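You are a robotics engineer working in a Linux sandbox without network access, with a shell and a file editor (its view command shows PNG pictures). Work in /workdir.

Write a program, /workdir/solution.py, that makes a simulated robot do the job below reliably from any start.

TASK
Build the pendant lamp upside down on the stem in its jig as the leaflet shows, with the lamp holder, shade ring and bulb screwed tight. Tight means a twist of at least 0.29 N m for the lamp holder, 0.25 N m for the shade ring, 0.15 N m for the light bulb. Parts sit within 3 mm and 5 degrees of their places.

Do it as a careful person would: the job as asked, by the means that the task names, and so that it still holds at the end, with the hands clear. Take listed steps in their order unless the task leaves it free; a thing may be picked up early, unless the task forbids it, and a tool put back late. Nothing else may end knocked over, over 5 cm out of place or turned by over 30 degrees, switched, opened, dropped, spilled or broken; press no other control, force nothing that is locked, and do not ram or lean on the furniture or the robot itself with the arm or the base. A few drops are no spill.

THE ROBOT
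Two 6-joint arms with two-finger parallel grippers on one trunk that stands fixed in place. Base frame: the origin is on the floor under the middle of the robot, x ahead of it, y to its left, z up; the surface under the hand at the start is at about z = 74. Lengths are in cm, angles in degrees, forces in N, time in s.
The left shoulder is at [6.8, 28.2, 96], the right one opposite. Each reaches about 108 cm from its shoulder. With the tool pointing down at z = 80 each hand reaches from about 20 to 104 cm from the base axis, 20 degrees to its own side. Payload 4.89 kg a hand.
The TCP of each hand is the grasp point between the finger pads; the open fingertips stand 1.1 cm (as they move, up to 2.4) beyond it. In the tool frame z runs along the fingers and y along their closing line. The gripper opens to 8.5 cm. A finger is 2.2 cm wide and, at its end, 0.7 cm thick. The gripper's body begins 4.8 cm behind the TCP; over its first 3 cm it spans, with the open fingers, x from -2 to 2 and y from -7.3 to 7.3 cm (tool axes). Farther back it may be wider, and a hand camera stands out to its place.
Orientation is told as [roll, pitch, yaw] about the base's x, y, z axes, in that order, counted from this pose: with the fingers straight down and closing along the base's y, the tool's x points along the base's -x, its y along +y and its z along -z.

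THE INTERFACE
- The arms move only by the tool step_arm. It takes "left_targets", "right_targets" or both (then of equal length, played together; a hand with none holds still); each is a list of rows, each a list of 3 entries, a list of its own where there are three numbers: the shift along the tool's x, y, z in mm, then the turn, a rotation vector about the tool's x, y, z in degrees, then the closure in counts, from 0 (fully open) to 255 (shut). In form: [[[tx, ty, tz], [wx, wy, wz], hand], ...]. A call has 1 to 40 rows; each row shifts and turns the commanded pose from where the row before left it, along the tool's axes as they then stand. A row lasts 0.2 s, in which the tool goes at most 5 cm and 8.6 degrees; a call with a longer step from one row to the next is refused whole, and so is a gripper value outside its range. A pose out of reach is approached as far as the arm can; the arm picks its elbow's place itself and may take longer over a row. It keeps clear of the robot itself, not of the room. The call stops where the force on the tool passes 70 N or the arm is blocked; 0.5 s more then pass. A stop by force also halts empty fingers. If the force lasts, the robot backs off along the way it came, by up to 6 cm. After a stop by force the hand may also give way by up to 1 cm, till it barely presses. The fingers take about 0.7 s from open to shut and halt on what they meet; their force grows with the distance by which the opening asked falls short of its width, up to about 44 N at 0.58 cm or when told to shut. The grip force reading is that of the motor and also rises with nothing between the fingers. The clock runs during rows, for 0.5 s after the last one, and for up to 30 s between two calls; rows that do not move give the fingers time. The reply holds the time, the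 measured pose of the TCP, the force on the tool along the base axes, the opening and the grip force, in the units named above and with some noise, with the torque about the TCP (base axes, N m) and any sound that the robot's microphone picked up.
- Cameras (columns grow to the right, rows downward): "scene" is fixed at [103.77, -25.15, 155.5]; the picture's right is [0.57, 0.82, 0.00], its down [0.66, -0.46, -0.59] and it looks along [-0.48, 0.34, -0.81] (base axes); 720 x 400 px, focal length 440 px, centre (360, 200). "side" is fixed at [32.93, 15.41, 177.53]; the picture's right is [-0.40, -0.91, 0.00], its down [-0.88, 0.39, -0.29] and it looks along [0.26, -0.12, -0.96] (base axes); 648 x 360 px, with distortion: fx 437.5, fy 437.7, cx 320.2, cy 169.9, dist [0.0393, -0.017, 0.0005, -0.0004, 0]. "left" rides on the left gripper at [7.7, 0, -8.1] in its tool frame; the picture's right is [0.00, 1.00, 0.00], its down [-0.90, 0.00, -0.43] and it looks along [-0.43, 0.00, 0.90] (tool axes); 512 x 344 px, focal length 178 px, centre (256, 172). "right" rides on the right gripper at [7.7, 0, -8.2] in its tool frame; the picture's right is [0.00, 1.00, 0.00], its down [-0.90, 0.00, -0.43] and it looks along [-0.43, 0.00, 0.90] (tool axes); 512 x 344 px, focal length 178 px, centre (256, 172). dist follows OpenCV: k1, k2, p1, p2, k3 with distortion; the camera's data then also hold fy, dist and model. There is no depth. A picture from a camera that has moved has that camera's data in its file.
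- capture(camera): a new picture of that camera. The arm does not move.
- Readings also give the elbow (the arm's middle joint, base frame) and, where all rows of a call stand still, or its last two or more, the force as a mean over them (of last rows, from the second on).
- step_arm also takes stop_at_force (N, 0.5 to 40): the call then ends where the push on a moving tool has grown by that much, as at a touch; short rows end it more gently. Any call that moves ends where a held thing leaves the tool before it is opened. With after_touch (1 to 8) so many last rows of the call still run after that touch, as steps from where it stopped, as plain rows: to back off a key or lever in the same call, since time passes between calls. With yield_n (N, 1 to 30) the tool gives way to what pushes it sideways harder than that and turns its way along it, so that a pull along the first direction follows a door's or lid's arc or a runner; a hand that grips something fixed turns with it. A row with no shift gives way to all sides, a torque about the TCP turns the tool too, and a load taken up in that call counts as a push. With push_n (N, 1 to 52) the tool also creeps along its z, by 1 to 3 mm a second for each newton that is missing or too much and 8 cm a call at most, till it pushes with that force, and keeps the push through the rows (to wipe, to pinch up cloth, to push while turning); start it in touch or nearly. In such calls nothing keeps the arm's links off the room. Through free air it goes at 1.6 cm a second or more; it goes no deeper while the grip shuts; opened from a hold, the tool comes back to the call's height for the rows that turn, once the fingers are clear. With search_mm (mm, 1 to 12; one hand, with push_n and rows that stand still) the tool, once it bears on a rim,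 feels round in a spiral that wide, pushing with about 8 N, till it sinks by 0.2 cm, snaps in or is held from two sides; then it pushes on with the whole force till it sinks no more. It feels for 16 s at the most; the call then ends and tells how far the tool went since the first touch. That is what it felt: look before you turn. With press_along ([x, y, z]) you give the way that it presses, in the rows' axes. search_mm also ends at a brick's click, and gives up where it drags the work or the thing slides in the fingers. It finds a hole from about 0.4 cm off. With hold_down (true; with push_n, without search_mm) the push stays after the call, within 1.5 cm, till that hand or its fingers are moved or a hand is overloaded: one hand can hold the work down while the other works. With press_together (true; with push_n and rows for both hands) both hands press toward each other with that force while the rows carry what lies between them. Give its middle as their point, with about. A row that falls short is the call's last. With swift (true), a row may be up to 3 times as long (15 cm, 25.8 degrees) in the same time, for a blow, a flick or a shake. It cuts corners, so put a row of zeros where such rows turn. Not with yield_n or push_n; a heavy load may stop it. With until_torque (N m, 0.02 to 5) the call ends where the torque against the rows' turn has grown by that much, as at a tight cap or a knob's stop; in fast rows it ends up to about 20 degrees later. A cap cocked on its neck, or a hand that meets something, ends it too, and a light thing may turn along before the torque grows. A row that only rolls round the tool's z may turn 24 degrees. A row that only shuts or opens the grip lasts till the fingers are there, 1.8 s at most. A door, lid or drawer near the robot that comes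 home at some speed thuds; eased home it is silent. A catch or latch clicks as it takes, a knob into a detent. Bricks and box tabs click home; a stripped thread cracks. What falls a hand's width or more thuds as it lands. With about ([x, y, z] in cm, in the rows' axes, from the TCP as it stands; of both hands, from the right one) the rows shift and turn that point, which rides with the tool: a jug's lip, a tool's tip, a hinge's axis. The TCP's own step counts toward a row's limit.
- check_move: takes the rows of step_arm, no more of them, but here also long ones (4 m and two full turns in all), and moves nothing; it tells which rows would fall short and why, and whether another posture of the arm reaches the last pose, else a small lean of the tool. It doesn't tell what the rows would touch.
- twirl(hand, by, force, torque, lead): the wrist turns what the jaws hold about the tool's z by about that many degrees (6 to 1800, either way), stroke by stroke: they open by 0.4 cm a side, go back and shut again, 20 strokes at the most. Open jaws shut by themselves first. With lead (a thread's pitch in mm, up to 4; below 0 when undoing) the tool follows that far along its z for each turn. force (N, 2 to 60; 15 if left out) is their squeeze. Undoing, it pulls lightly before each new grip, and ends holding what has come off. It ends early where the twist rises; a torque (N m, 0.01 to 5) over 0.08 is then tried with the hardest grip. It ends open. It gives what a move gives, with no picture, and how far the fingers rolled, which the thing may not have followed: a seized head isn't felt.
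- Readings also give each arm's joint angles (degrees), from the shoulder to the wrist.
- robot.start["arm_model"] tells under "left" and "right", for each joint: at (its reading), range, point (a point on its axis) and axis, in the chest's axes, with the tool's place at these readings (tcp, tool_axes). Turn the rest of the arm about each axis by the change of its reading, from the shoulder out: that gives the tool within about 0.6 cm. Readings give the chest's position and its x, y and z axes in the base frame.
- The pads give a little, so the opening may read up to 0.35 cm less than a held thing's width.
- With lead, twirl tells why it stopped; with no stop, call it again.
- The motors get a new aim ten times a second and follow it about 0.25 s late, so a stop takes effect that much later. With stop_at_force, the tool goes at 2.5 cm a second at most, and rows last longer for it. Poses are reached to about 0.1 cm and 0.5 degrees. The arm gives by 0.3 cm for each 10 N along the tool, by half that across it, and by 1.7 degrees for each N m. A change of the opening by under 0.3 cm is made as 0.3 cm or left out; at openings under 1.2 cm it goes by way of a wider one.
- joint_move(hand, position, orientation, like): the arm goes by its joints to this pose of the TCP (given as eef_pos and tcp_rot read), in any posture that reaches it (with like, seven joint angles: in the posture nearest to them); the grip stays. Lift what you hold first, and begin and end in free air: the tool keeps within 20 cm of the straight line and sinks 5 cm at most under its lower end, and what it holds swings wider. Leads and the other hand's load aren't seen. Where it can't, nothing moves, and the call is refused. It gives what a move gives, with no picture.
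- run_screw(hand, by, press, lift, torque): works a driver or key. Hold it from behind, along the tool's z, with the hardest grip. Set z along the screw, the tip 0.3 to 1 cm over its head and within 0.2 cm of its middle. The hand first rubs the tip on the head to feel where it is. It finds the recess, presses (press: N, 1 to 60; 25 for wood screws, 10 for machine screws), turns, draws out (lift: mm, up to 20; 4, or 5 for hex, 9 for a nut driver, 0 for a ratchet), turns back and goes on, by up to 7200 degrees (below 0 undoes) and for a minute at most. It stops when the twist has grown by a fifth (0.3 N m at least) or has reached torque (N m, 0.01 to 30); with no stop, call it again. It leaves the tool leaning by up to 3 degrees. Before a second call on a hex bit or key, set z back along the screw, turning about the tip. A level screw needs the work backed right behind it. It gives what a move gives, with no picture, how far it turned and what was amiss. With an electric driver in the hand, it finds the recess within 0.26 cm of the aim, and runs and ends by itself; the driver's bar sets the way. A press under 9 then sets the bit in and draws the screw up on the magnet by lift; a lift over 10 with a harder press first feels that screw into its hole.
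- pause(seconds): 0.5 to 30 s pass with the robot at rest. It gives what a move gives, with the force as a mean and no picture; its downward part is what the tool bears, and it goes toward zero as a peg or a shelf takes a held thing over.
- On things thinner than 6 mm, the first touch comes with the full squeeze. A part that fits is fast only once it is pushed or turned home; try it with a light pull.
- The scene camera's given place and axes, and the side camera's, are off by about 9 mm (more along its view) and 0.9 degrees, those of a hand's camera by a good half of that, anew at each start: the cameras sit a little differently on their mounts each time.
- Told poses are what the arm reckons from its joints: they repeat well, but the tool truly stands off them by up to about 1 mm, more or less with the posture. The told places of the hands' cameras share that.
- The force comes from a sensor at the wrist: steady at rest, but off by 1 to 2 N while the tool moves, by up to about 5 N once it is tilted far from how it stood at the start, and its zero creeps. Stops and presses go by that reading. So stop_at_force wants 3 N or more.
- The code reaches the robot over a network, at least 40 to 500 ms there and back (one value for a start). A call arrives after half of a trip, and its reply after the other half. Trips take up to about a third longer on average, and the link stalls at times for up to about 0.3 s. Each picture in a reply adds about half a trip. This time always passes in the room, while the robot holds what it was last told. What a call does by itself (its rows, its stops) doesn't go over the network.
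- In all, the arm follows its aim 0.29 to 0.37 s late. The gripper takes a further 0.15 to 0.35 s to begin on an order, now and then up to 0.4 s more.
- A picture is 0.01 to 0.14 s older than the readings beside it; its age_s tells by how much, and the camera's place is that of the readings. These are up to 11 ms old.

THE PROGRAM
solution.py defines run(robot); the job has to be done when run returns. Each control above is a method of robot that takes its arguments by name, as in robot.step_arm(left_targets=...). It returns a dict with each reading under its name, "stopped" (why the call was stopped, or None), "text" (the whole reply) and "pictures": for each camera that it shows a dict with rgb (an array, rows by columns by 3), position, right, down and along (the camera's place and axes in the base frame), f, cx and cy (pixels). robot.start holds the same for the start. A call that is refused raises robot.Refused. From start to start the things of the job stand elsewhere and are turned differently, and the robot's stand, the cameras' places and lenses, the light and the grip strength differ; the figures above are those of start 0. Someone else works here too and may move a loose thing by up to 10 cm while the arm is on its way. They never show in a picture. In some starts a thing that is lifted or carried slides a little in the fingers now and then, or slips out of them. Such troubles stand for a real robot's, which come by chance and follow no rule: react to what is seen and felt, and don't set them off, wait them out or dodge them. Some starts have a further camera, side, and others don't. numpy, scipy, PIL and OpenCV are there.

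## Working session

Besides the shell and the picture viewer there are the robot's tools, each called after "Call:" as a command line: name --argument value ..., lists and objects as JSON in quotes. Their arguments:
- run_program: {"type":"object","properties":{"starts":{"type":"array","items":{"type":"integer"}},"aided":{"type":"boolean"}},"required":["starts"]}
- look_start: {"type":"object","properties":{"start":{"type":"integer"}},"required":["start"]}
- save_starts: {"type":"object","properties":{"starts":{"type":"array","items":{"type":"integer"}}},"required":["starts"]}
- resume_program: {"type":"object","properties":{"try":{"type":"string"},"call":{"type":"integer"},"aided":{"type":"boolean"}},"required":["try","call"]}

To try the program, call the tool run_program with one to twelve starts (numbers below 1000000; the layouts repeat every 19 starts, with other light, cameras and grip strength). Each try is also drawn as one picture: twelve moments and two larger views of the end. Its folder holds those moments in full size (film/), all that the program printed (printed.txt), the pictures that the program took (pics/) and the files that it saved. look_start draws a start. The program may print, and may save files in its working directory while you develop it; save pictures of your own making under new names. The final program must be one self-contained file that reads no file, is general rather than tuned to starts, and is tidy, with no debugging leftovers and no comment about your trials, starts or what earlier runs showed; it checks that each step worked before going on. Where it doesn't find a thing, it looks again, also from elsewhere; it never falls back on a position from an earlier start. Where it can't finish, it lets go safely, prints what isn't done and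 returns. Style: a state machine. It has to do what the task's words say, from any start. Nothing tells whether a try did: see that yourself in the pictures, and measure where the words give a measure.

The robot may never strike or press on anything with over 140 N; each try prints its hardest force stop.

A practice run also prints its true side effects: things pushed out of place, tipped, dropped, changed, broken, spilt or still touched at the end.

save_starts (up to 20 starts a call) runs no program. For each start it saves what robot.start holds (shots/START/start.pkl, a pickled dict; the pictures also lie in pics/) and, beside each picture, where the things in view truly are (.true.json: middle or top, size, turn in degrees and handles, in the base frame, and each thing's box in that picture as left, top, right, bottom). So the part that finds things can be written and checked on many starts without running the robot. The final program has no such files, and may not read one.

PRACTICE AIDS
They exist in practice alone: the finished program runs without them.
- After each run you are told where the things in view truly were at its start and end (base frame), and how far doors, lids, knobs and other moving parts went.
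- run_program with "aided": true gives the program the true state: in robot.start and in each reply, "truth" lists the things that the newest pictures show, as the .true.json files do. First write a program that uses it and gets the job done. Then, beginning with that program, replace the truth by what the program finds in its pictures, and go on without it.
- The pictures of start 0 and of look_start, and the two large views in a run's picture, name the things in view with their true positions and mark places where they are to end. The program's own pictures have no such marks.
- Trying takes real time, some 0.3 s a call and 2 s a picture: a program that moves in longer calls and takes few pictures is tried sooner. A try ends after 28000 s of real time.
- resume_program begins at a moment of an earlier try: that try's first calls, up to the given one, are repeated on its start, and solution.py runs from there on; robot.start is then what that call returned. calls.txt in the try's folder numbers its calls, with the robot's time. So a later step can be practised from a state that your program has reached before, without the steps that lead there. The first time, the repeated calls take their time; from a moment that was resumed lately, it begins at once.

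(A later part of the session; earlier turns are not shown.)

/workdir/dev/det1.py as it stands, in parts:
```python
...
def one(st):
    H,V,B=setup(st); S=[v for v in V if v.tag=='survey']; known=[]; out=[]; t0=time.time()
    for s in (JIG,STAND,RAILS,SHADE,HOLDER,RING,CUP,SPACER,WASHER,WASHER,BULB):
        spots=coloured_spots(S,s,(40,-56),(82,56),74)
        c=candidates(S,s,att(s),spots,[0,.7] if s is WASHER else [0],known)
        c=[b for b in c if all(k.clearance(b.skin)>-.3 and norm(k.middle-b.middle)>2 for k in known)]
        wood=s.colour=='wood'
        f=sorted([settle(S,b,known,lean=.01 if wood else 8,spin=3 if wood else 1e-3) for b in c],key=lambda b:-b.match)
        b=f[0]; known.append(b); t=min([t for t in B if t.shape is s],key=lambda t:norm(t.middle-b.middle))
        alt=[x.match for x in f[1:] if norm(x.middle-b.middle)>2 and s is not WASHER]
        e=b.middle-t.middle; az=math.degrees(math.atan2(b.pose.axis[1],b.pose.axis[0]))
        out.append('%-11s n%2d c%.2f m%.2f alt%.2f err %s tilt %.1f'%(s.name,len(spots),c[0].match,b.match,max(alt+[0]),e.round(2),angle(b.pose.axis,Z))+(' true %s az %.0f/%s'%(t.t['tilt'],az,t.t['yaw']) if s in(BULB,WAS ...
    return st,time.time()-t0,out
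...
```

```bash
cd /workdir && python3 - <<'E'
s=open('dev/det1.py').read()
s=s.replace("        b=f[0]; known","        if not f: out.append('%s NONE %d'%(s.name,len(spots))); continue\n        b=f[0]; known")
open('dev/det1.py','w').write(s)
E
export OMP_NUM_THREADS=1 OPENBLAS_NUM_THREADS=1; time python3 dev/det1.py > v/det.txt; head -1 v/det.txt; grep -v -e washer -e "bulb  " v/det.txt | tail -n +2 | awk '{printf "%s%s", $0, (NR%2? "  | ":"\n")}'; grep -e washer -e "bulb  " -e "bulb NONE" v/det.txt
```

```text
[8, 8, 8, 9, 7, 8, 8, 8, 9, 9, 8, 7, 7, 9, 9, 9, 8, 9, 8]
19 jig         n35 c0.91 m0.89 alt0.40 err [-0.09 -0.02  0.09] tilt 0.0  | 20 jig         n36 c0.88 m0.89 alt0.45 err [-0.1  -0.06 -0.03] tilt 0.0
21 jig         n32 c0.83 m0.84 alt0.40 err [-0.17  0.07  0.06] tilt 0.0  | 22 jig         n35 c0.88 m0.87 alt0.44 err [-0.1  -0.03 -0.02] tilt 0.0
23 jig         n32 c0.91 m0.88 alt0.44 err [-0.08  0.03  0.06] tilt 0.0  | 24 jig         n35 c0.86 m0.87 alt0.44 err [-0.11  0.08 -0.04] tilt 0.0
25 jig         n35 c0.84 m0.85 alt0.45 err [-0.13  0.16  0.24] tilt 0.0  | 26 jig         n34 c0.90 m0.87 alt0.43 err [-0.08  0.01 -0.05] tilt 0.0
27 jig         n37 c0.79 m0.87 alt0.38 err [-0.14  0.01  0.05] tilt 0.0  | 28 jig         n34 c0.90 m0.92 alt0.42 err [-0.12  0.03 -0.03] tilt 0.0
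29 jig         n32 c0.86 m0.89 alt0.46 err [-0.05 -0.11  0.16] tilt 0.0  | 30 jig         n34 c0.84 m0.89 alt0.46 err [-0.19  0.03  0.07] tilt 0.0
31 jig         n33 c0.79 m0.76 alt0.36 err [-0.08  0.05  0.12] tilt 0.0  | 32 jig         n30 c0.86 m0.85 alt0.41 err [-0.   -0.01 -0.  ] tilt 0.0
33 jig         n33 c0.79 m0.81 alt0.44 err [-0.07 -0.02  0.05] tilt 0.0  | 34 jig         n36 c0.76 m0.75 alt0.34 err [-0.04  0.03  0.05] tilt 0.0
35 jig         n33 c0.92 m0.93 alt0.47 err [-0.11  0.06  0.12] tilt 0.0  | 36 jig         n37 c0.92 m0.88 alt0.44 err [-0.03 -0.    0.  ] tilt 0.0
37 jig         n36 c0.81 m0.82 alt0.41 err [-0.13  0.02  0.07] tilt 0.0  | 19 bulb stand  n38 c0.77 m0.82 alt0.00 err [-0.02 -0.01  0.07] tilt 0.0
20 bulb stand  n39 c0.68 m0.82 alt0.46 err [-0.08 -0.07  0.03] tilt 0.0  | 21 bulb stand  n40 c0.67 m0.77 alt0.37 err [ 0.05  0.01 -0.06] tilt 0.0
22 bulb stand  n42 c0.73 m0.78 alt0.46 err [-0.01 -0.02  0.  ] tilt 0.0  | 23 bulb stand  n41 c0.74 m0.77 alt0.42 err [0.04 0.14 0.14] tilt 0.0
24 bulb stand  n39 c0.74 m0.83 alt0.00 err [-0.06  0.01 -0.11] tilt 0.0  | 25 bulb stand  n38 c0.75 m0.80 alt0.00 err [0.03 0.28 0.21] tilt 0.0
26 bulb stand  n38 c0.67 m0.75 alt0.45 err [-0.08  0.02 -0.07] tilt 0.0  | 27 bulb stand  n41 c0.75 m0.84 alt0.00 err [-0.03  0.11  0.1 ] tilt 0.0
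28 bulb stand  n35 c0.72 m0.85 alt0.46 err [-0.05 -0.02 -0.09] tilt 0.0  | 29 bulb stand  n38 c0.72 m0.79 alt0.47 err [ 0.09 -0.04  0.28] tilt 0.0
30 bulb stand  n44 c0.70 m0.79 alt0.39 err [-0.17  0.14  0.14] tilt 0.0  | 31 bulb stand  n37 c0.75 m0.81 alt0.40 err [-0.09  0.15  0.22] tilt 0.0
32 bulb stand  n41 c0.70 m0.80 alt0.42 err [ 0.06 -0.07 -0.01] tilt 0.0  | 33 bulb stand  n41 c0.76 m0.78 alt0.43 err [-0.03  0.02  0.05] tilt 0.0
34 bulb stand  n43 c0.67 m0.72 alt0.42 err [0.06 0.09 0.05] tilt 0.0  | 35 bulb stand  n36 c0.74 m0.82 alt0.48 err [0.06 0.13 0.13] tilt 0.0
36 bulb stand  n42 c0.74 m0.79 alt0.45 err [ 0.11 -0.02 -0.  ] tilt 0.0  | 37 bulb stand  n38 c0.70 m0.74 alt0.40 err [-0.09  0.14  0.22] tilt 0.0
19 rails       n36 c0.63 m0.69 alt0.00 err [-0.06 -0.11  0.04] tilt 0.0  | 20 rails       n33 c0.72 m0.74 alt0.38 err [-0.16 -0.1  -0.06] tilt 0.0
21 rails       n38 c0.58 m0.58 alt0.00 err [-0.05  0.01 -0.04] tilt 0.0  | 22 rails       n39 c0.74 m0.77 alt0.38 err [-0.06 -0.14 -0.01] tilt 0.0
23 rails       n34 c0.49 m0.63 alt0.00 err [-0.05 -0.03  0.07] tilt 0.0  | 24 rails       n36 c0.72 m0.72 alt0.67 err [-0.13  0.02 -0.06] tilt 0.0
25 rails       n33 c0.43 m0.54 alt0.00 err [0.02 0.09 0.11] tilt 0.0  | 26 rails       n37 c0.51 m0.55 alt0.43 err [-0.14  0.03 -0.02] tilt 0.0
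27 rails       n38 c0.60 m0.65 alt0.37 err [-0.1  -0.08 -0.02] tilt 0.0  | 28 rails NONE 32
29 rails       n34 c0.55 m0.66 alt0.28 err [-0.05 -0.14  0.26] tilt 0.0  | 30 rails       n35 c0.71 m0.71 alt0.38 err [-0.12  0.17  0.25] tilt 0.0
31 rails       n34 c0.42 m0.46 alt0.32 err [-0.12 -0.01  0.08] tilt 0.0  | 32 rails       n35 c0.60 m0.72 alt0.00 err [-0.03 -0.   -0.03] tilt 0.0
33 rails       n35 c0.66 m0.69 alt0.36 err [-0.12 -0.06 -0.03] tilt 0.0  | 34 rails       n36 c0.42 m0.57 alt0.49 err [-0.01 -0.09 -0.05] tilt 0.0
35 rails       n34 c0.65 m0.75 alt0.00 err [-0.04  0.01  0.01] tilt 0.0  | 36 rails       n36 c0.47 m0.64 alt0.00 err [-0.02  0.28 -0.29] tilt 0.0
37 rails       n37 c0.38 m0.42 alt0.36 err [-0.12  0.    0.17] tilt 0.0  | 19 shade       n25 c0.73 m0.68 alt0.00 err [-0.14 -0.03  0.03] tilt 0.1
20 shade       n30 c0.76 m0.71 alt0.00 err [ 0.02 -0.02 -0.11] tilt 1.0  | 21 shade       n26 c0.72 m0.66 alt0.00 err [-0.14  0.06  0.01] tilt 0.8
22 shade       n24 c0.77 m0.69 alt0.00 err [-0.18 -0.01  0.02] tilt 0.6  | 23 shade       n27 c0.70 m0.68 alt0.00 err [-0.05  0.04 -0.01] tilt 0.7
24 shade       n22 c0.68 m0.68 alt0.00 err [-0.06  0.09 -0.01] tilt 0.6  | 25 shade       n30 c0.64 m0.62 alt0.00 err [-0.23 -0.05  0.08] tilt 2.1
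26 shade       n28 c0.69 m0.68 alt0.00 err [-0.03 -0.02 -0.2 ] tilt 0.3  | 27 shade       n31 c0.72 m0.66 alt0.00 err [-0.17 -0.03 -0.04] tilt 0.3
28 shade       n29 c0.73 m0.68 alt0.00 err [-0.13 -0.02  0.02] tilt 0.9  | 29 shade       n25 c0.72 m0.68 alt0.00 err [-0.1  -0.09  0.03] tilt 0.8
30 shade       n23 c0.76 m0.71 alt0.00 err [-0.16  0.01 -0.03] tilt 0.1  | 31 shade       n22 c0.74 m0.63 alt0.00 err [-0.04 -0.06 -0.11] tilt 0.1
32 shade       n31 c0.71 m0.69 alt0.00 err [ 0.07 -0.06 -0.06] tilt 0.2  | 33 shade       n26 c0.69 m0.66 alt0.00 err [-0.    0.02 -0.09] tilt 0.8
34 shade       n29 c0.76 m0.70 alt0.00 err [-0.09  0.01 -0.05] tilt 0.5  | 35 shade       n28 c0.68 m0.68 alt0.00 err [-0.04 -0.    0.05] tilt 0.8
36 shade       n30 c0.71 m0.71 alt0.00 err [ 0.06 -0.    0.  ] tilt 0.7  | 37 shade       n26 c0.71 m0.71 alt0.00 err [-0.03  0.01  0.04] tilt 1.0
19 lamp holder n19 c0.59 m0.74 alt0.45 err [-0.09 -0.17  0.13] tilt 0.4  | 20 lamp holder n20 c0.64 m0.75 alt0.41 err [-0.07  0.   -0.05] tilt 0.6
21 lamp holder n19 c0.55 m0.70 alt0.25 err [-0.12  0.2  -0.15] tilt 1.9  | 22 lamp holder n25 c0.67 m0.79 alt0.54 err [-0.11 -0.07 -0.02] tilt 0.4
23 lamp holder n16 c0.59 m0.72 alt0.28 err [-0.1  -0.06  0.04] tilt 0.8  | 24 lamp holder n22 c0.77 m0.80 alt0.36 err [-0.1   0.17 -0.04] tilt 0.5
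25 lamp holder n23 c0.49 m0.65 alt0.51 err [-0.23 -0.02 -0.01] tilt 2.3  | 26 lamp holder n15 c0.58 m0.74 alt0.32 err [-0.12 -0.    0.02] tilt 0.3
27 lamp holder n25 c0.54 m0.62 alt0.35 err [-0.08 -0.05  0.03] tilt 1.8  | 28 lamp holder n23 c0.76 m0.84 alt0.34 err [-0.04  0.05 -0.07] tilt 0.1
29 lamp holder n18 c0.80 m0.81 alt0.55 err [ 0.11 -0.1   0.09] tilt 0.6  | 30 lamp holder n21 c0.61 m0.75 alt0.54 err [-0.12 -0.03  0.05] tilt 0.3
31 lamp holder n18 c0.51 m0.65 alt0.38 err [-0.02 -0.12 -0.11] tilt 0.5  | 32 lamp holder n26 c0.70 m0.76 alt0.46 err [ 0.14 -0.01 -0.01] tilt 0.3
33 lamp holder n21 c0.72 m0.76 alt0.28 err [-0.04 -0.03 -0.01] tilt 0.3  | 34 lamp holder n22 c0.63 m0.69 alt0.36 err [-0.09 -0.05 -0.05] tilt 1.2
35 lamp holder n20 c0.74 m0.81 alt0.39 err [-0.07 -0.    0.16] tilt 0.2  | 36 lamp holder n26 c0.59 m0.76 alt0.50 err [ 0.07  0.01 -0.01] tilt 0.8
37 lamp holder n24 c0.67 m0.71 alt0.38 err [-0.09 -0.    0.11] tilt 0.3  | 19 shade ring  n22 c0.81 m0.74 alt0.05 err [ 0.09 -0.01  0.15] tilt 1.3
20 shade ring  n20 c0.80 m0.75 alt0.00 err [-0.14 -0.12  0.12] tilt 1.3  | 21 shade ring  n19 c0.58 m0.63 alt0.00 err [-0.09  0.06  0.13] tilt 1.5
22 shade ring  n30 c0.66 m0.73 alt0.10 err [-0.09 -0.17  0.08] tilt 0.4  | 23 shade ring  n17 c0.58 m0.68 alt0.00 err [-0.04 -0.07  0.09] tilt 1.0
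24 shade ring  n27 c0.63 m0.73 alt0.00 err [-0.09 -0.04 -0.01] tilt 1.1  | 25 shade ring  n20 c0.61 m0.70 alt0.00 err [-0.11  0.13  0.36] tilt 1.4
26 shade ring  n16 c0.66 m0.72 alt0.13 err [-0.05  0.04  0.06] tilt 1.7  | 27 shade ring  n23 c0.64 m0.69 alt0.00 err [-0.15 -0.04  0.05] tilt 0.9
28 shade ring  n21 c0.65 m0.78 alt0.00 err [-0.12 -0.07  0.02] tilt 1.0  | 29 shade ring  n21 c0.72 m0.73 alt0.00 err [ 0.05 -0.08  0.24] tilt 0.4
30 shade ring  n22 c0.73 m0.75 alt0.00 err [-0.14  0.02  0.22] tilt 0.6  | 31 shade ring  n23 c0.53 m0.62 alt0.00 err [-0.1  -0.01  0.21] tilt 2.5
32 shade ring  n23 c0.76 m0.75 alt0.00 err [ 0.02 -0.05  0.15] tilt 0.6  | 33 shade ring  n21 c0.64 m0.67 alt0.00 err [0.02 0.04 0.09] tilt 0.4
34 shade ring  n28 c0.56 m0.64 alt0.00 err [ 0.1  -0.04  0.03] tilt 3.7  | 35 shade ring  n22 c0.75 m0.75 alt0.00 err [-0.07  0.14  0.24] tilt 0.5
36 shade ring  n22 c0.79 m0.76 alt0.00 err [-0.04 -0.07  0.09] tilt 0.5  | 37 shade ring  n25 c0.59 m0.67 alt0.00 err [-0.05  0.03  0.17] tilt 1.3
19 cup         n20 c0.60 m0.71 alt0.00 err [ 0.03 -0.09 -0.  ] tilt 2.2  | 20 cup         n14 c0.72 m0.80 alt0.00 err [-0.02 -0.16 -0.1 ] tilt 3.6
21 cup         n19 c0.65 m0.70 alt0.00 err [-0.15  0.14 -0.17] tilt 1.3  | 22 cup         n16 c0.68 m0.77 alt0.00 err [-0.08  0.01 -0.04] tilt 3.8
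23 cup         n19 c0.70 m0.71 alt0.00 err [-0.01 -0.02 -0.12] tilt 1.3  | 24 cup         n14 c0.68 m0.74 alt0.00 err [-0.12  0.03 -0.22] tilt 1.8
25 cup         n16 c0.51 m0.65 alt0.00 err [-0.18  0.01  0.16] tilt 0.4  | 26 cup         n18 c0.68 m0.74 alt0.00 err [-0.06 -0.07 -0.07] tilt 3.6
27 cup         n18 c0.63 m0.70 alt0.00 err [-0.13 -0.1  -0.1 ] tilt 0.9  | 28 cup         n15 c0.72 m0.77 alt0.00 err [-0.13  0.02 -0.09] tilt 1.3
29 cup         n17 c0.71 m0.77 alt0.00 err [ 0.02 -0.19  0.04] tilt 1.7  | 30 cup         n21 c0.72 m0.73 alt0.00 err [-0.14 -0.02 -0.09] tilt 1.2
31 cup         n16 c0.58 m0.65 alt0.00 err [-0.03 -0.07  0.07] tilt 2.9  | 32 cup         n18 c0.74 m0.77 alt0.00 err [ 0.1   0.14 -0.13] tilt 1.5
33 cup         n15 c0.65 m0.71 alt0.00 err [-0.   -0.01 -0.16] tilt 0.5  | 34 cup         n20 c0.61 m0.66 alt0.00 err [ 0.03 -0.08 -0.  ] tilt 1.7
35 cup         n13 c0.77 m0.79 alt0.00 err [-0.05  0.04  0.02] tilt 2.1  | 36 cup         n22 c0.67 m0.77 alt0.00 err [ 0.01 -0.02 -0.15] tilt 0.8
37 cup         n16 c0.68 m0.72 alt0.00 err [-0.1  -0.03  0.03] tilt 1.2  | 19 spacer      n20 c0.59 m0.66 alt0.30 err [0.06 0.07 0.14] tilt 2.8
20 spacer      n15 c0.62 m0.72 alt0.00 err [-0.09 -0.08  0.04] tilt 1.0  | 21 spacer      n21 c0.51 m0.59 alt0.00 err [-0.04  0.04  0.14] tilt 2.1
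22 spacer      n18 c0.60 m0.67 alt0.22 err [ 0.07 -0.   -0.  ] tilt 1.8  | 23 spacer      n17 c0.41 m0.56 alt0.00 err [-0.12 -0.08  0.14] tilt 4.0
24 spacer      n15 c0.51 m0.65 alt0.00 err [-0.06  0.11 -0.02] tilt 2.5  | 25 spacer      n19 c0.40 m0.56 alt0.08 err [-0.01  0.1   0.28] tilt 1.6
26 spacer      n16 c0.42 m0.56 alt0.00 err [-0.02 -0.06  0.05] tilt 1.0  | 27 spacer      n20 c0.43 m0.61 alt0.20 err [-0.05 -0.1   0.02] tilt 0.4
28 spacer      n18 c0.48 m0.64 alt0.00 err [-0.09 -0.01 -0.02] tilt 0.2  | 29 spacer      n18 c0.56 m0.71 alt0.00 err [ 0.01 -0.14  0.1 ] tilt 1.9
30 spacer      n21 c0.56 m0.65 alt0.00 err [-0.07  0.03  0.12] tilt 0.9  | 31 spacer      n17 c0.47 m0.55 alt0.00 err [-0.04 -0.03  0.18] tilt 0.4
32 spacer      n23 c0.56 m0.73 alt0.00 err [-0.04  0.03 -0.05] tilt 2.1  | 33 spacer      n16 c0.56 m0.63 alt0.19 err [ 0.03 -0.05  0.15] tilt 1.5
34 spacer      n19 c0.46 m0.57 alt0.14 err [-0.1  -0.11  0.2 ] tilt 4.4  | 35 spacer      n17 c0.55 m0.69 alt0.00 err [-0.01  0.09  0.05] tilt 3.5
36 spacer      n26 c0.57 m0.73 alt0.19 err [ 0.01 -0.06 -0.02] tilt 1.2  | 37 spacer      n18 c0.46 m0.58 alt0.00 err [0.03 0.01 0.14] tilt 2.1
19 washer      n11 c0.80 m0.87 alt0.00 err [-0.03 -0.    0.01] tilt 0.8 true 0 az -161/-97.0
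20 washer      n 8 c0.83 m0.88 alt0.00 err [-0.05 -0.02 -0.13] tilt 0.2 true 0 az 22/-80.0
21 washer      n 9 c0.77 m0.85 alt0.00 err [ 0.02 -0.01 -0.13] tilt 0.5 true 0 az 87/-96.0
22 washer      n 9 c0.86 m0.91 alt0.00 err [-0.04 -0.08 -0.17] tilt 0.3 true 0 az -77/-85.0
23 washer      n 9 c0.76 m0.88 alt0.00 err [ 0.04 -0.02 -0.12] tilt 14.1 true 16 az -1/-94.0
24 washer      n 8 c0.79 m0.91 alt0.00 err [-0.08 -0.   -0.12] tilt 12.0 true 12 az -71/-85.0
25 washer      n 9 c0.76 m0.84 alt0.00 err [ 0.09  0.12 -0.11] tilt 0.8 true 0 az -98/-88.0
26 washer      n 8 c0.82 m0.91 alt0.00 err [-0.06 -0.03 -0.13] tilt 0.4 true 0 az -103/-91.0
27 washer      n 8 c0.75 m0.87 alt0.00 err [-0.06 -0.05 -0.1 ] tilt 0.3 true 0 az 33/-72.0
28 washer      n 8 c0.83 m0.91 alt0.00 err [-0.07  0.03 -0.13] tilt 0.5 true 0 az -26/-58.0
29 washer      n11 c0.79 m0.88 alt0.00 err [ 0.03 -0.2   0.15] tilt 0.3 true 0 az 159/-96.0
30 washer      n10 c0.67 m0.84 alt0.00 err [-0.1   0.07  0.06] tilt 1.7 true 0 az -60/-114.0
31 washer      n 6 c0.75 m0.84 alt0.00 err [-0.14  0.05 -0.03] tilt 3.1 true 0 az -58/-88.0
32 washer      n 8 c0.87 m0.92 alt0.00 err [ 0.03 -0.05  0.05] tilt 8.7 true 10 az -113/-84.0
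33 washer      n 8 c0.79 m0.85 alt0.00 err [-0.02  0.01 -0.15] tilt 1.3 true 0 az 35/-90.0
34 washer      n 8 c0.79 m0.83 alt0.00 err [ 0.02 -0.06 -0.09] tilt 1.2 true 0 az -143/-81.0
35 washer      n10 c0.78 m0.86 alt0.00 err [ 0.01  0.06 -0.02] tilt 0.7 true 0 az -85/-97.0
36 washer      n10 c0.85 m0.88 alt0.00 err [ 0.08 -0.1  -0.09] tilt 0.2 true 0 az -112/-102.0
37 washer      n 8 c0.81 m0.88 alt0.00 err [-0.14 -0.04 -0.  ] tilt 0.3 true 0 az -121/-94.0
19 washer      n11 c0.69 m0.82 alt0.00 err [ 0.01 -0.06  0.07] tilt 0.4 true 0 az -11/-90.0
20 washer      n 8 c0.83 m0.87 alt0.00 err [-0.09 -0.01 -0.1 ] tilt 1.0 true 0 az 1/-90.0
21 washer      n 9 c0.66 m0.77 alt0.00 err [-0.07  0.06 -0.1 ] tilt 1.1 true 0 az -168/-91.0
22 washer      n 9 c0.80 m0.91 alt0.00 err [-0.   -0.13 -0.09] tilt 0.9 true 0 az -55/-109.0
23 washer      n 9 c0.70 m0.86 alt0.00 err [ 0.04  0.03 -0.05] tilt 0.0 true 0 az 35/-102.0
24 washer      n 8 c0.79 m0.88 alt0.00 err [-0.05  0.   -0.2 ] tilt 0.5 true 0 az -133/-103.0
25 washer      n 9 c0.65 m0.83 alt0.00 err [0.01 0.15 0.04] tilt 2.0 true 0 az -144/-87.0
26 washer      n 8 c0.68 m0.88 alt0.00 err [-0.05  0.02 -0.18] tilt 9.6 true 10 az -85/-66.0
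27 washer NONE 8
28 washer      n 8 c0.68 m0.90 alt0.00 err [-0.11  0.   -0.07] tilt 13.7 true 15 az -51/-83.0
29 washer      n11 c0.79 m0.87 alt0.00 err [-0.02 -0.12  0.04] tilt 8.3 true 11 az 8/-91.0
30 washer      n10 c0.67 m0.84 alt0.00 err [-0.03  0.07 -0.08] tilt 14.8 true 16 az 174/-92.0
31 washer      n 6 c0.75 m0.84 alt0.00 err [-0.11  0.01  0.04] tilt 2.2 true 0 az -160/-90.0
32 washer      n 8 c0.87 m0.90 alt0.00 err [ 0.02 -0.08 -0.09] tilt 0.7 true 0 az 175/-89.0
33 washer      n 8 c0.71 m0.84 alt0.00 err [-0.04 -0.05 -0.07] tilt 0.5 true 0 az -55/-87.0
34 washer      n 8 c0.66 m0.80 alt0.00 err [-0.02 -0.05 -0.05] tilt 0.5 true 0 az -23/-107.0
35 washer      n10 c0.74 m0.81 alt0.00 err [ 0.05  0.1  -0.27] tilt 8.3 true 10 az -54/-95.0
36 washer      n10 c0.85 m0.87 alt0.00 err [ 0.04 -0.05 -0.18] tilt 1.7 true 0 az 45/-89.0
37 washer      n 8 c0.81 m0.88 alt0.00 err [-0.1   0.04  0.03] tilt 0.7 true 0 az -153/-91.0
19 bulb        n21 c0.58 m0.66 alt0.27 err [-0.07 -0.04  0.09] tilt 79.2 true 80 az 1/115.0
20 bulb        n24 c0.49 m0.71 alt0.33 err [-0.1  -0.06 -0.05] tilt 78.0 true 80 az -168/54.0
21 bulb        n23 c0.41 m0.56 alt0.35 err [0.02 0.   0.14] tilt 81.8 true 80 az -59/120.0
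22 bulb        n26 c0.52 m0.65 alt0.30 err [-0.07 -0.09 -0.02] tilt 78.3 true 80 az -78/165.0
23 bulb        n18 c0.60 m0.75 alt0.25 err [ 0.1   0.05 -0.02] tilt 79.0 true 80 az 149/29.0
24 bulb        n23 c0.46 m0.55 alt0.36 err [-0.06  0.03 -0.14] tilt 77.3 true 80 az -65/52.0
25 bulb        n24 c0.40 m0.62 alt0.25 err [-0.07  0.11  0.23] tilt 78.9 true 80 az 15/-164.0
26 bulb        n25 c0.67 m0.67 alt0.28 err [ 0.   -0.06 -0.11] tilt 78.8 true 80 az 97/-20.0
27 bulb        n38 c0.55 m0.64 alt0.30 err [-0.13  0.07  0.04] tilt 77.7 true 80 az -162/21.0
28 bulb        n31 c0.50 m0.52 alt0.33 err [ 0.   -0.01 -0.2 ] tilt 78.0 true 80 az -120/-3.0
29 bulb        n20 c0.51 m0.48 alt0.32 err [ 0.07 -0.08  0.04] tilt 78.2 true 80 az -76/39.0
30 bulb        n20 c0.39 m0.66 alt0.57 err [-0.12  0.01 -0.  ] tilt 78.1 true 80 az 79/179.0
31 bulb        n16 c0.64 m0.75 alt0.30 err [-0.04  0.08  0.04] tilt 77.6 true 80 az 164/55.0
32 bulb        n32 c0.60 m0.75 alt0.29 err [ 0.01 -0.14 -0.01] tilt 78.7 true 80 az -176/4.0
33 bulb        n29 c0.43 m0.68 alt0.30 err [-0.06 -0.1  -0.05] tilt 77.7 true 80 az -159/-19.0
34 bulb        n27 c0.51 m0.56 alt0.30 err [0.04 0.14 0.11] tilt 77.0 true 80 az -101/157.0
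35 bulb        n23 c0.57 m0.63 alt0.35 err [-0.07  0.16  0.16] tilt 77.0 true 80 az -72/44.0
36 bulb        n27 c0.44 m0.56 alt0.35 err [ 0.11 -0.05  0.12] tilt 85.3 true 80 az -34/81.0
37 bulb        n23 c0.52 m0.72 alt0.26 err [-0.03  0.06  0.02] tilt 80.6 true 80 az 136/24.0
real	1m34.090s
user	2m58.108s
sys	0m1.686s
```

```bash
cd /workdir && cat dev/lib1.py > solution.py && cat >> solution.py <<'E'
def run(robot):
    for rows in ([[[0,0,100],[0,0,0],0]], [[[0,0,100],[0,0,0],0],[[-700,0,0],[0,0,0],0],[[700,0,0],[0,0,0],0]], [[[0,0,0],[0,0,100],0],[[0,0,0],[0,0,100],0]], [[[0,550,0],[0,0,0],0]]):
        try:
            r=robot.check_move(right_targets=rows); print({k:v for k,v in r.items() if k!='pictures'})
        except robot.Refused as e: print('REF',e)
    r=robot.pause(seconds=0.5); print(r.keys()); print(r['text'])
    r=robot.capture(camera='left'); print(r['text'], r['taken'])
E
grep -h -i -E "until|torque grew|stopped|STOP" runs/00[5-9]*/printed.txt runs/01[0-3]*/printed.txt | cut -c1-330 | sort | uniq | head -30
```

```text
      | stopped in row 12 (left hand): the force on the tool changed by as much as was asked; the commanded pose now lies on the row's line, as far along as the tool got
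      | stopped in row 14 (left hand): the force on the tool changed by as much as was asked; the commanded pose now lies on the row's line, as far along as the tool got
      | stopped in row 14 (right hand): the force on the tool changed by as much as was asked; the commanded pose now lies on the row's line, as far along as the tool got
      | stopped in row 23 (right hand): the force on the tool changed by as much as was asked; the commanded pose now lies on the row's line, as far along as the tool got
      | stopped in row 26 (right hand): the force on the tool changed by as much as was asked; the commanded pose now lies on the row's line, as far along as the tool got
      | stopped in row 30 (right hand): the force on the tool changed by as much as was asked; the commanded pose now lies on the row's line, as far along as the tool got
      | stopped in row 35 (right hand): the force on the tool changed by as much as was asked; the commanded pose now lies on the row's line, as far along as the tool got
      | stopped in row 36 (left hand): the force on the tool changed by as much as was asked; the commanded pose now lies on the row's line, as far along as the tool got
      | stopped in row 8 (right hand): the torque grew by the amount asked; the commanded pose is now the measured one
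      | stopped in row 9 (right hand): the force on the tool changed by as much as was asked; the commanded pose now lies on the row's line, as far along as the tool got
      | stopped in row 9 (right hand): the torque grew by the amount asked; the commanded pose is now the measured one
      | stopped: the twist at the wrist rose to the torque asked for
   STOP stopped in row 12 (left hand): the force on the tool changed by as much as was asked; the commanded pose now lies on the row's line, as far along as t
   STOP stopped in row 14 (left hand): the force on the tool changed by as much as was asked; the commanded pose now lies on the row's line, as far along as t
   STOP stopped in row 14 (right hand): the force on the tool changed by as much as was asked; the commanded pose now lies on the row's line, as far along as 
   STOP stopped in row 23 (right hand): the force on the tool changed by as much as was asked; the commanded pose now lies on the row's line, as far along as 
   STOP stopped in row 26 (right hand): the force on the tool changed by as much as was asked; the commanded pose now lies on the row's line, as far along as 
   STOP stopped in row 30 (right hand): the force on the tool changed by as much as was asked; the commanded pose now lies on the row's line, as far along as 
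   STOP stopped in row 35 (right hand): the force on the tool changed by as much as was asked; the commanded pose now lies on the row's line, as far along as 
   STOP stopped in row 36 (left hand): the force on the tool changed by as much as was asked; the commanded pose now lies on the row's line, as far along as t
   STOP stopped in row 9 (right hand): the force on the tool changed by as much as was asked; the commanded pose now lies on the row's line, as far along as t
['stopped', 'text', 'time_s', 'left_eef_pos', 'left_tcp_rot', 'left_ft_force', 'left_mean force', 'left_ft_torque', 'left_finger_gap', 'left_finger_force', 'left_joint angles', 'left_elbow', 'right_eef_pos', 'right_tcp_rot', 'right_ft_force', 'right_mean force', 'right_ft_torque', 'right_finger_gap', 'right_finger_force', 'right
```

Call:
run_program --starts '[0]' --aided true

```text
start 0: the program ran to its end; ended at 2 s after 6 calls; force stops 0; side effects: none; picture: runs/016_start0/film.png
truly, at the start (base frame, cm): brass spacer middle [71.5, -2.9, 74.9], turned -50.0 degrees; brass cup middle [48.0, 8.7, 75.0], turned -126.0 degrees; fibre washer middle [44.9, -5.4, 74.2], turned -90.0 degrees; fibre washer middle [62.2, -17.1, 74.2], turned -97.0 degrees; glass shade middle [68.4, 25.4, 75.8], turned 113.0 degrees; lamp holder middle [48.7, 22.6, 77.0], turned -176.0 degrees; shade ring middle [72.9, -20.0, 74.7], turned 126.0 degrees; light bulb middle [52.3, -7.3, 75.9], turned 115.0 degrees; pendant leaflet middle [92.9, 7.9, 87.3], turned -86.0 degrees
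truly, at the end (base frame, cm): brass spacer middle [71.5, -2.9, 74.9], turned -50.0 degrees; brass cup middle [48.0, 8.7, 75.0], turned -126.0 degrees; fibre washer middle [44.9, -5.4, 74.2], turned -90.0 degrees; fibre washer middle [62.2, -17.1, 74.2], turned -97.0 degrees; glass shade middle [68.4, 25.4, 75.8], turned 113.0 degrees; lamp holder middle [48.7, 22.6, 77.0], turned -176.0 degrees; shade ring middle [72.9, -20.0, 74.7], turned 126.0 degrees; light bulb middle [52.3, -7.3, 75.9], turned 115.0 degrees; pendant leaflet middle [92.9, 7.9, 87.3], turned -86.0 degrees
e shoulder); short by 14.6 cm and 0.0 degrees; no clear posture reaches the last pose from here)', 'truth': [{'name': 'brass spacer', 'centre': [71.5, -2.9, 74.9], 'size': [2.4, 2.4, 1.8], 'yaw': -50.0, 'tilt': 0, 'foot_top_z': [74.0, 75.8]}, {'name': 'brass cup', 'centre': [48.0, 8.7, 75.0], 'size': [5.8, 5.8, 2.0], 'yaw': -126.0, 'tilt': 0, 'foot_top_z': [74.0, 76.0]}, {'name': 'fibre washer', 'centre': [44.9, -5.4, 74.2], 'size': [5.5, 5.5, 0.4], 'yaw': -90.0, 'tilt': 0, 'foot_top_z': [74.0, 74.4]}, {'name': 'fibre washer', 'centre': [62.2, -17.1, 74.2], 'size': [5.5, 5.5, 0.4], 'yaw': -97.0, 'tilt': 0, 'foot_top_z': [74.0, 74.4]}, {'name': 'glass shade', 'centre': [68.4, 25.4, 75.8], 'size': [16.4, 16.0, 3.6], 'yaw': 113.0, 'tilt': 0, 'foot_top_z': [74.0, 77.6]}, {'name': 'lamp holder', 'centre': [48.7, 22.6, 77.0], 'size': [5.2, 5.2, 6.0], 'yaw': -176.0, 'tilt': 0, 'foot_top_z': [74.0, 80.0]}, {'name': 'shade ring', 'centre': [72.9, -20.0, 74.7], 'size': [5.5, 5.5, 1.5], 'yaw': 126.0, 'tilt': 0, 'foot_top_z': [74.0, 75.5]}, {'name': 'light bulb', 'centre': [52.3, -7.3, 75.9], 'size': [4.5, 4.5, 7.7], 'yaw': 115.0, 'tilt': 80, 'foot_top_z': [72.3, 79.5]}, {'name': 'pendant leaflet', 'centre':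 [92.9, 7.9, 87.3], 'size': [42.0, 19.3, 26.5], 'yaw': -86.0, 'tilt': 0, 'foot_top_z': [74.0, 100.5]}]}
dict_keys(['stopped', 'text', 'time_s', 'left_eef_pos', 'left_tcp_rot', 'left_ft_force', 'left_mean force', 'left_ft_torque', 'left_finger_gap', 'left_finger_force', 'left_joint angles', 'left_elbow', 'right_eef_pos', 'right_tcp_rot', 'right_ft_force', 'right_mean force', 'right_ft_torque', 'right_finger_gap', 'right_finger_force', 'right_joint angles', 'right_elbow', 'chest position', 'chest axes', 'truth', 'pictures'])
time_s: 1.7
left_eef_pos: [64.09, 32.12, 100.8]
left_tcp_rot: [0.0, 0.1, 0.0]
left_ft_force: [-0.1, 0.4, 0.1]
left_mean force: [-0.13, 0.09, -0.05]
left_ft_torque: [-0.07, -0.01, 0.0]
left_finger_gap: 8.51
left_finger_force: 0.1
left_joint angles: [-3.5, 13.8, 0.0, 94.4, 108.2, 90.0, -3.5]
left_elbow: [16.21, 41.91, 137.31]
right_eef_pos: [64.24, -21.4, 108.33]
right_tcp_rot: [0.0, 0.0, 0.0]
right_ft_force: [-0.4, -0.1, -0.1]
right_mean force: [-0.07, -0.03, -0.02]
right_ft_torque: [0.02, -0.06, 0.01]
right_finger_gap: 8.51
right_finger_force: 0.1
right_joint angles: [7.0, 15.5, 0.0, 80.9, 96.5, 90.0, 6.9]
right_elbow: [17.2, -39.9, 136.99]
chest position: [-0.01, 0.0, 96.01]
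chest axes: [[1.0, 0.0, 0.0], [0.0, 1.0, 0.0], [0.0, 0.0, 1.0]]
taken
```

```bash
cd /workdir && cat runs/016*/printed.txt; cut -c1-200 runs/006*/printed.txt | tail -30; cut -c1-200 runs/010*/printed.txt | tail -30
```

```text
{'stopped': None, 'text': 'every row is in reach', 'every row is in reach': '', 'truth': [{'name': 'brass spacer', 'centre': [71.5, -2.9, 74.9], 'size': [2.4, 2.4, 1.8], 'yaw': -50.0, 'tilt': 0, 'foot_top_z': [74.0, 75.8]}, {'name': 'brass cup', 'centre': [48.0, 8.7, 75.0], 'size': [5.8, 5.8, 2.0], 'yaw': -126.0, 'tilt': 0, 'foot_top_z': [74.0, 76.0]}, {'name': 'fibre washer', 'centre': [44.9, -5.4, 74.2], 'size': [5.5, 5.5, 0.4], 'yaw': -90.0, 'tilt': 0, 'foot_top_z': [74.0, 74.4]}, {'name': 'fibre washer', 'centre': [62.2, -17.1, 74.2], 'size': [5.5, 5.5, 0.4], 'yaw': -97.0, 'tilt': 0, 'foot_top_z': [74.0, 74.4]}, {'name': 'glass shade', 'centre': [68.4, 25.4, 75.8], 'size': [16.4, 16.0, 3.6], 'yaw': 113.0, 'tilt': 0, 'foot_top_z': [74.0, 77.6]}, {'name': 'lamp holder', 'centre': [48.7, 22.6, 77.0], 'size': [5.2, 5.2, 6.0], 'yaw': -176.0, 'tilt': 0, 'foot_top_z': [74.0, 80.0]}, {'name': 'shade ring', 'centre': [72.9, -20.0, 74.7], 'size': [5.5, 5.5, 1.5], 'yaw': 126.0, 'tilt': 0, 'foot_top_z': [74.0, 75.5]}, {'name': 'light bulb', 'centre': [52.3, -7.3, 75.9], 'size': [4.5, 4.5, 7.7], 'yaw': 115.0, 'tilt': 80, 'foot_top_z': [72.3, 79.5]}, {'name': 'pendant leaflet', 'centre': [92.9, 7.9, 87.3], 'size': [42.0, 19.3, 26.5], 'yaw': -86.0, 'tilt': 0, 'foot_top_z': [74.0, 100.5]}]}
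{'stopped': None, 'text': 'right hand would fall short: row 2, 3 (row 2: joint 3 at its end (1 is at the shoulder); short by 42.2 cm and 0.0 degrees; another posture of the arm reaches the last pose)', 'right hand would fall short': 'row 2, 3 (row 2: joint 3 at its end (1 is at the shoulder); short by 42.2 cm and 0.0 degrees; another posture of the arm reaches the last pose)', 'truth': [{'name': 'brass spacer', 'centre': [71.5, -2.9, 74.9], 'size': [2.4, 2.4, 1.8], 'yaw': -50.0, 'tilt': 0, 'foot_top_z': [74.0, 75.8]}, {'name': 'brass cup', 'centre': [48.0, 8.7, 75.0], 'size': [5.8, 5.8, 2.0], 'yaw': -126.0, 'tilt': 0, 'foot_top_z': [74.0, 76.0]}, {'name': 'fibre washer', 'centre': [44.9, -5.4, 74.2], 'size': [5.5, 5.5, 0.4], 'yaw': -90.0, 'tilt': 0, 'foot_top_z': [74.0, 74.4]}, {'name': 'fibre washer', 'centre': [62.2, -17.1, 74.2], 'size': [5.5, 5.5, 0.4], 'yaw': -97.0, 'tilt': 0, 'foot_top_z': [74.0, 74.4]}, {'name': 'glass shade', 'centre': [68.4, 25.4, 75.8], 'size': [16.4, 16.0, 3.6], 'yaw': 113.0, 'tilt': 0, 'foot_top_z': [74.0, 77.6]}, {'name': 'lamp holder', 'centre': [48.7, 22.6, 77.0], 'size': [5.2, 5.2, 6.0], 'yaw': -176.0, 'tilt': 0, 'foot_top_z': [74.0, 80.0]}, {'name': 'shade ring', 'centre': [72.9, -20.0, 74.7], 'size': [5.5, 5.5, 1.5], 'yaw': 126.0, 'tilt': 0, 'foot_top_z': [74.0, 75.5]}, {'name': 'light bulb', 'centre': [52.3, -7.3, 75.9], 'size': [4.5, 4.5, 7.7], 'yaw': 115.0, 'tilt': 80, 'foot_top_z': [72.3, 79.5]}, {'name': 'pendant leaflet', 'centre': [92.9, 7.9, 87.3], 'size': [42.0, 19.3, 26.5], 'yaw': -86.0, 'tilt': 0, 'foot_top_z': [74.0, 100.5]}]}
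{'stopped': None, 'text': 'right hand would fall short: row 2 (row 2: joint 6 at its end (1 is at the shoulder); short by 0.2 cm and 31.0 degrees; another posture of the arm reaches the last pose)', 'right hand would fall short': 'row 2 (row 2: joint 6 at its end (1 is at the shoulder); short by 0.2 cm and 31.0 degrees; another posture of the arm reaches the last pose)', 'truth': [{'name': 'brass spacer', 'centre': [71.5, -2.9, 74.9], 'size': [2.4, 2.4, 1.8], 'yaw': -50.0, 'tilt': 0, 'foot_top_z': [74.0, 75.8]}, {'name': 'brass cup', 'centre': [48.0, 8.7, 75.0], 'size': [5.8, 5.8, 2.0], 'yaw': -126.0, 'tilt': 0, 'foot_top_z': [74.0, 76.0]}, {'name': 'fibre washer', 'centre': [44.9, -5.4, 74.2], 'size': [5.5, 5.5, 0.4], 'yaw': -90.0, 'tilt': 0, 'foot_top_z': [74.0, 74.4]}, {'name': 'fibre washer', 'centre': [62.2, -17.1, 74.2], 'size': [5.5, 5.5, 0.4], 'yaw': -97.0, 'tilt': 0, 'foot_top_z': [74.0, 74.4]}, {'name': 'glass shade', 'centre': [68.4, 25.4, 75.8], 'size': [16.4, 16.0, 3.6], 'yaw': 113.0, 'tilt': 0, 'foot_top_z': [74.0, 77.6]}, {'name': 'lamp holder', 'centre': [48.7, 22.6, 77.0], 'size': [5.2, 5.2, 6.0], 'yaw': -176.0, 'tilt': 0, 'foot_top_z': [74.0, 80.0]}, {'name': 'shade ring', 'centre': [72.9, -20.0, 74.7], 'size': [5.5, 5.5, 1.5], 'yaw': 126.0, 'tilt': 0, 'foot_top_z': [74.0, 75.5]}, {'name': 'light bulb', 'centre': [52.3, -7.3, 75.9], 'size': [4.5, 4.5, 7.7], 'yaw': 115.0, 'tilt': 80, 'foot_top_z': [72.3, 79.5]}, {'name': 'pendant leaflet', 'centre': [92.9, 7.9, 87.3], 'size': [42.0, 19.3, 26.5], 'yaw': -86.0, 'tilt': 0, 'foot_top_z': [74.0, 100.5]}]}
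{'stopped': None, 'text': 'right hand would fall short: row 1 (row 1: joint 3 at its end (1 is at the shoulder); short by 14.6 cm and 0.0 degrees; no clear posture reaches the last pose from here)', 'right hand would fall short': 'row 1 (row 1: joint 3 at its end (1 is at the shoulder); short by 14.6 cm and 0.0 degrees; no clear posture reaches the last pose from here)', 'truth': [{'name': 'brass spacer', 'centre': [71.5, -2.9, 74.9], 'size': [2.4, 2.4, 1.8], 'yaw': -50.0, 'tilt': 0, 'foot_top_z': [74.0, 75.8]}, {'name': 'brass cup', 'centre': [48.0, 8.7, 75.0], 'size': [5.8, 5.8, 2.0], 'yaw': -126.0, 'tilt': 0, 'foot_top_z': [74.0, 76.0]}, {'name': 'fibre washer', 'centre': [44.9, -5.4, 74.2], 'size': [5.5, 5.5, 0.4], 'yaw': -90.0, 'tilt': 0, 'foot_top_z': [74.0, 74.4]}, {'name': 'fibre washer', 'centre': [62.2, -17.1, 74.2], 'size': [5.5, 5.5, 0.4], 'yaw': -97.0, 'tilt': 0, 'foot_top_z': [74.0, 74.4]}, {'name': 'glass shade', 'centre': [68.4, 25.4, 75.8], 'size': [16.4, 16.0, 3.6], 'yaw': 113.0, 'tilt': 0, 'foot_top_z': [74.0, 77.6]}, {'name': 'lamp holder', 'centre': [48.7, 22.6, 77.0], 'size': [5.2, 5.2, 6.0], 'yaw': -176.0, 'tilt': 0, 'foot_top_z': [74.0, 80.0]}, {'name': 'shade ring', 'centre': [72.9, -20.0, 74.7], 'size': [5.5, 5.5, 1.5], 'yaw': 126.0, 'tilt': 0, 'foot_top_z': [74.0, 75.5]}, {'name': 'light bulb', 'centre': [52.3, -7.3, 75.9], 'size': [4.5, 4.5, 7.7], 'yaw': 115.0, 'tilt': 80, 'foot_top_z': [72.3, 79.5]}, {'name': 'pendant leaflet', 'centre': [92.9, 7.9, 87.3], 'size': [42.0, 19.3, 26.5], 'yaw': -86.0, 'tilt': 0, 'foot_top_z': [74.0, 100.5]}]}
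dict_keys(['stopped', 'text', 'time_s', 'left_eef_pos', 'left_tcp_rot', 'left_ft_force', 'left_mean force', 'left_ft_torque', 'left_finger_gap', 'left_finger_force', 'left_joint angles', 'left_elbow', 'right_eef_pos', 'right_tcp_rot', 'right_ft_force', 'right_mean force', 'right_ft_torque', 'right_finger_gap', 'right_finger_force', 'right_joint angles', 'right_elbow', 'chest position', 'chest axes', 'truth', 'pictures'])
time_s: 1.7
left_eef_pos: [64.09, 32.12, 100.8]
left_tcp_rot: [0.0, 0.1, 0.0]
left_ft_force: [-0.1, 0.4, 0.1]
left_mean force: [-0.13, 0.09, -0.05]
left_ft_torque: [-0.07, -0.01, 0.0]
left_finger_gap: 8.51
left_finger_force: 0.1
left_joint angles: [-3.5, 13.8, 0.0, 94.4, 108.2, 90.0, -3.5]
left_elbow: [16.21, 41.91, 137.31]
right_eef_pos: [64.24, -21.4, 108.33]
right_tcp_rot: [0.0, 0.0, 0.0]
right_ft_force: [-0.4, -0.1, -0.1]
right_mean force: [-0.07, -0.03, -0.02]
right_ft_torque: [0.02, -0.06, 0.01]
right_finger_gap: 8.51
right_finger_force: 0.1
right_joint angles: [7.0, 15.5, 0.0, 80.9, 96.5, 90.0, 6.9]
right_elbow: [17.2, -39.9, 136.99]
chest position: [-0.01, 0.0, 96.01]
chest axes: [[1.0, 0.0, 0.0], [0.0, 1.0, 0.0], [0.0, 0.0, 1.0]]
taken 
      | fingers rolled: 930.0
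      | strokes: 6
time_s: 146.5
left_eef_pos: [61.98, 5.06, 87.2]
left_tcp_rot: [0.4, -0.6, -173.1]
left_ft_force: [-0.5, 0.4, -0.5]
left_mean force: [-0.35, 0.33, -0.56]
left_ft_torque: [-0.08, -0.09, 0.01]
left_finger_gap: 5.73
left_finger_force: 0.1
left_joint angles: [21.7, 31.9, 0.0, 89.8, 121.4, 89.4, -151.4]
left_elbow: [26.6, 33.09, 132.11]
right_eef_pos: [55.07, -34.98, 100.07]
right_tcp_rot: [0.0, 0.0, 0.0]
right_ft_force: [0.3, 0.1, -0.1]
right_mean force: [0.28, 0.01, -0.03]
right_ft_torque: [-0.02, 0.05, -0.02]
right_finger_gap: 4.03
right_finger_force: 0.1
right_joint angles: [-7.6, 1.6, 0.0, 109.7, 111.3, 90.0, -7.6]
right_elbow: [7.31, -41.48, 138.49]
chest position: [-0.01, 0.0, 96.01]
chest axes: [[1.0, 0.0, 0.0], [0.0, 1.0, 0.0], [0.0, 0.0, 1.0]]
fingers rolled: 930.0
strokes: 6
['stopped', 'text', 'time_s', 'left_eef_pos', 'left_tcp_rot', 'left_ft_force', 'left_mean force', 'left_ft_torque', 'left_finger_gap', 'left_finger_force', 'left_joint angles', 'left_elbow', 'right_ee
twirl {'by': 1800, 'force': 20, 'torque': 0.36, 'lead': 1.0} t=196.0 l [62.03, 5.06, 87.21] [-0.4, 0.1, 2.2] F [0.2, -0.1, -0.5] T [0.0, 0.02, -0.01] gap 5.63 0.1
      | fingers rolled: 361.0
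      | strokes: 5
      | stopped: the twist at the wrist rose to the torque asked for
grip t=334.9 r [62.01, 5.02, 87.51] [0.0, -0.1, 169.8] F [0.0, -0.4, 2.5] T [0.0, 0.02, 0.0] gap 4.77 42.9
stroke t=338.8 r [61.97, 5.02, 87.31] [0.0, -0.1, -130.2] F [-0.3, -0.5, 5.2] T [-0.03, 0.05, 0.06] gap 4.77 42.6
grip t=352.1 r [62.0, 5.02, 87.32] [0.0, 0.1, 169.7] F [0.4, -0.3, 2.4] T [-0.01, 0.07, 0.01] gap 4.77 43.7
stroke t=355.9 r [61.99, 5.03, 87.1] [0.0, 0.1, -130.3] F [-0.2, -0.4, 5.2] T [-0.03, 0.01, 0.03] gap 4.77 43.9
grip t=369.4 r [62.0, 5.02, 87.12] [0.1, 0.2, 170.2] F [-0.4, -0.4, 3.2] T [-0.05, 0.08, -0.02] gap 4.77 43.1
stroke t=373.2 r [62.0, 5.03, 86.92] [0.1, 0.0, -129.8] F [0.0, -0.8, 4.2] T [0.02, 0.06, 0.05] gap 4.77 43.0
grip t=386.5 r [61.99, 5.02, 86.9] [0.1, 0.2, 169.7] F [-0.2, -0.2, 2.3] T [-0.02, 0.0, -0.01] gap 4.77 43.9
stroke t=390.4 r [62.0, 5.03, 86.68] [0.1, -0.1, -130.3] F [0.3, -0.1, 2.7] T [-0.03, 0.02, 0.05] gap 4.77 43.7
grip t=403.8 r [62.0, 5.01, 86.7] [0.0, 0.2, 170.0] F [0.1, 0.0, 2.6] T [-0.08, 0.03, 0.0] gap 4.77 43.6
stroke t=405.9 r [61.97, 4.97, 86.62] [0.0, 0.1, 59.0] F [-0.8, -0.8, 1.5] T [0.27, 0.3, -0.3] gap 4.64 40.6
      | stopped in row 8 (right hand): the torque grew by the amount asked; the commanded pose is now the measured one
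turn t=407.3 r [61.96, 4.97, 86.62] [0.0, 0.1, 59.9] F [6.3, -1.3, -0.1] T [0.47, 0.69, -0.01] gap 4.64 39.9
turn t=408.8 r [61.97, 4.98, 86.62] [0.1, 0.1, 57.3] F [0.5, 0.7, -0.5] T [-0.54, -0.72, 0.34] gap 4.64 39.5
turn t=410.3 r [61.98, 4.99, 86.62] [0.1, 0.1, 54.5] F [-3.0, 0.4, 2.1] T [0.49, 0.32, 0.35] gap 4.64 40.1
turn t=411.8 r [61.98, 5.01, 86.62] [0.0, 0.0, 51.6] F [3.7, -1.9, -0.5] T [-0.15, 0.14, 0.52] gap 4.64 40.6
[([52.3, -7.3, 75.9], 115.0, 80)]
```

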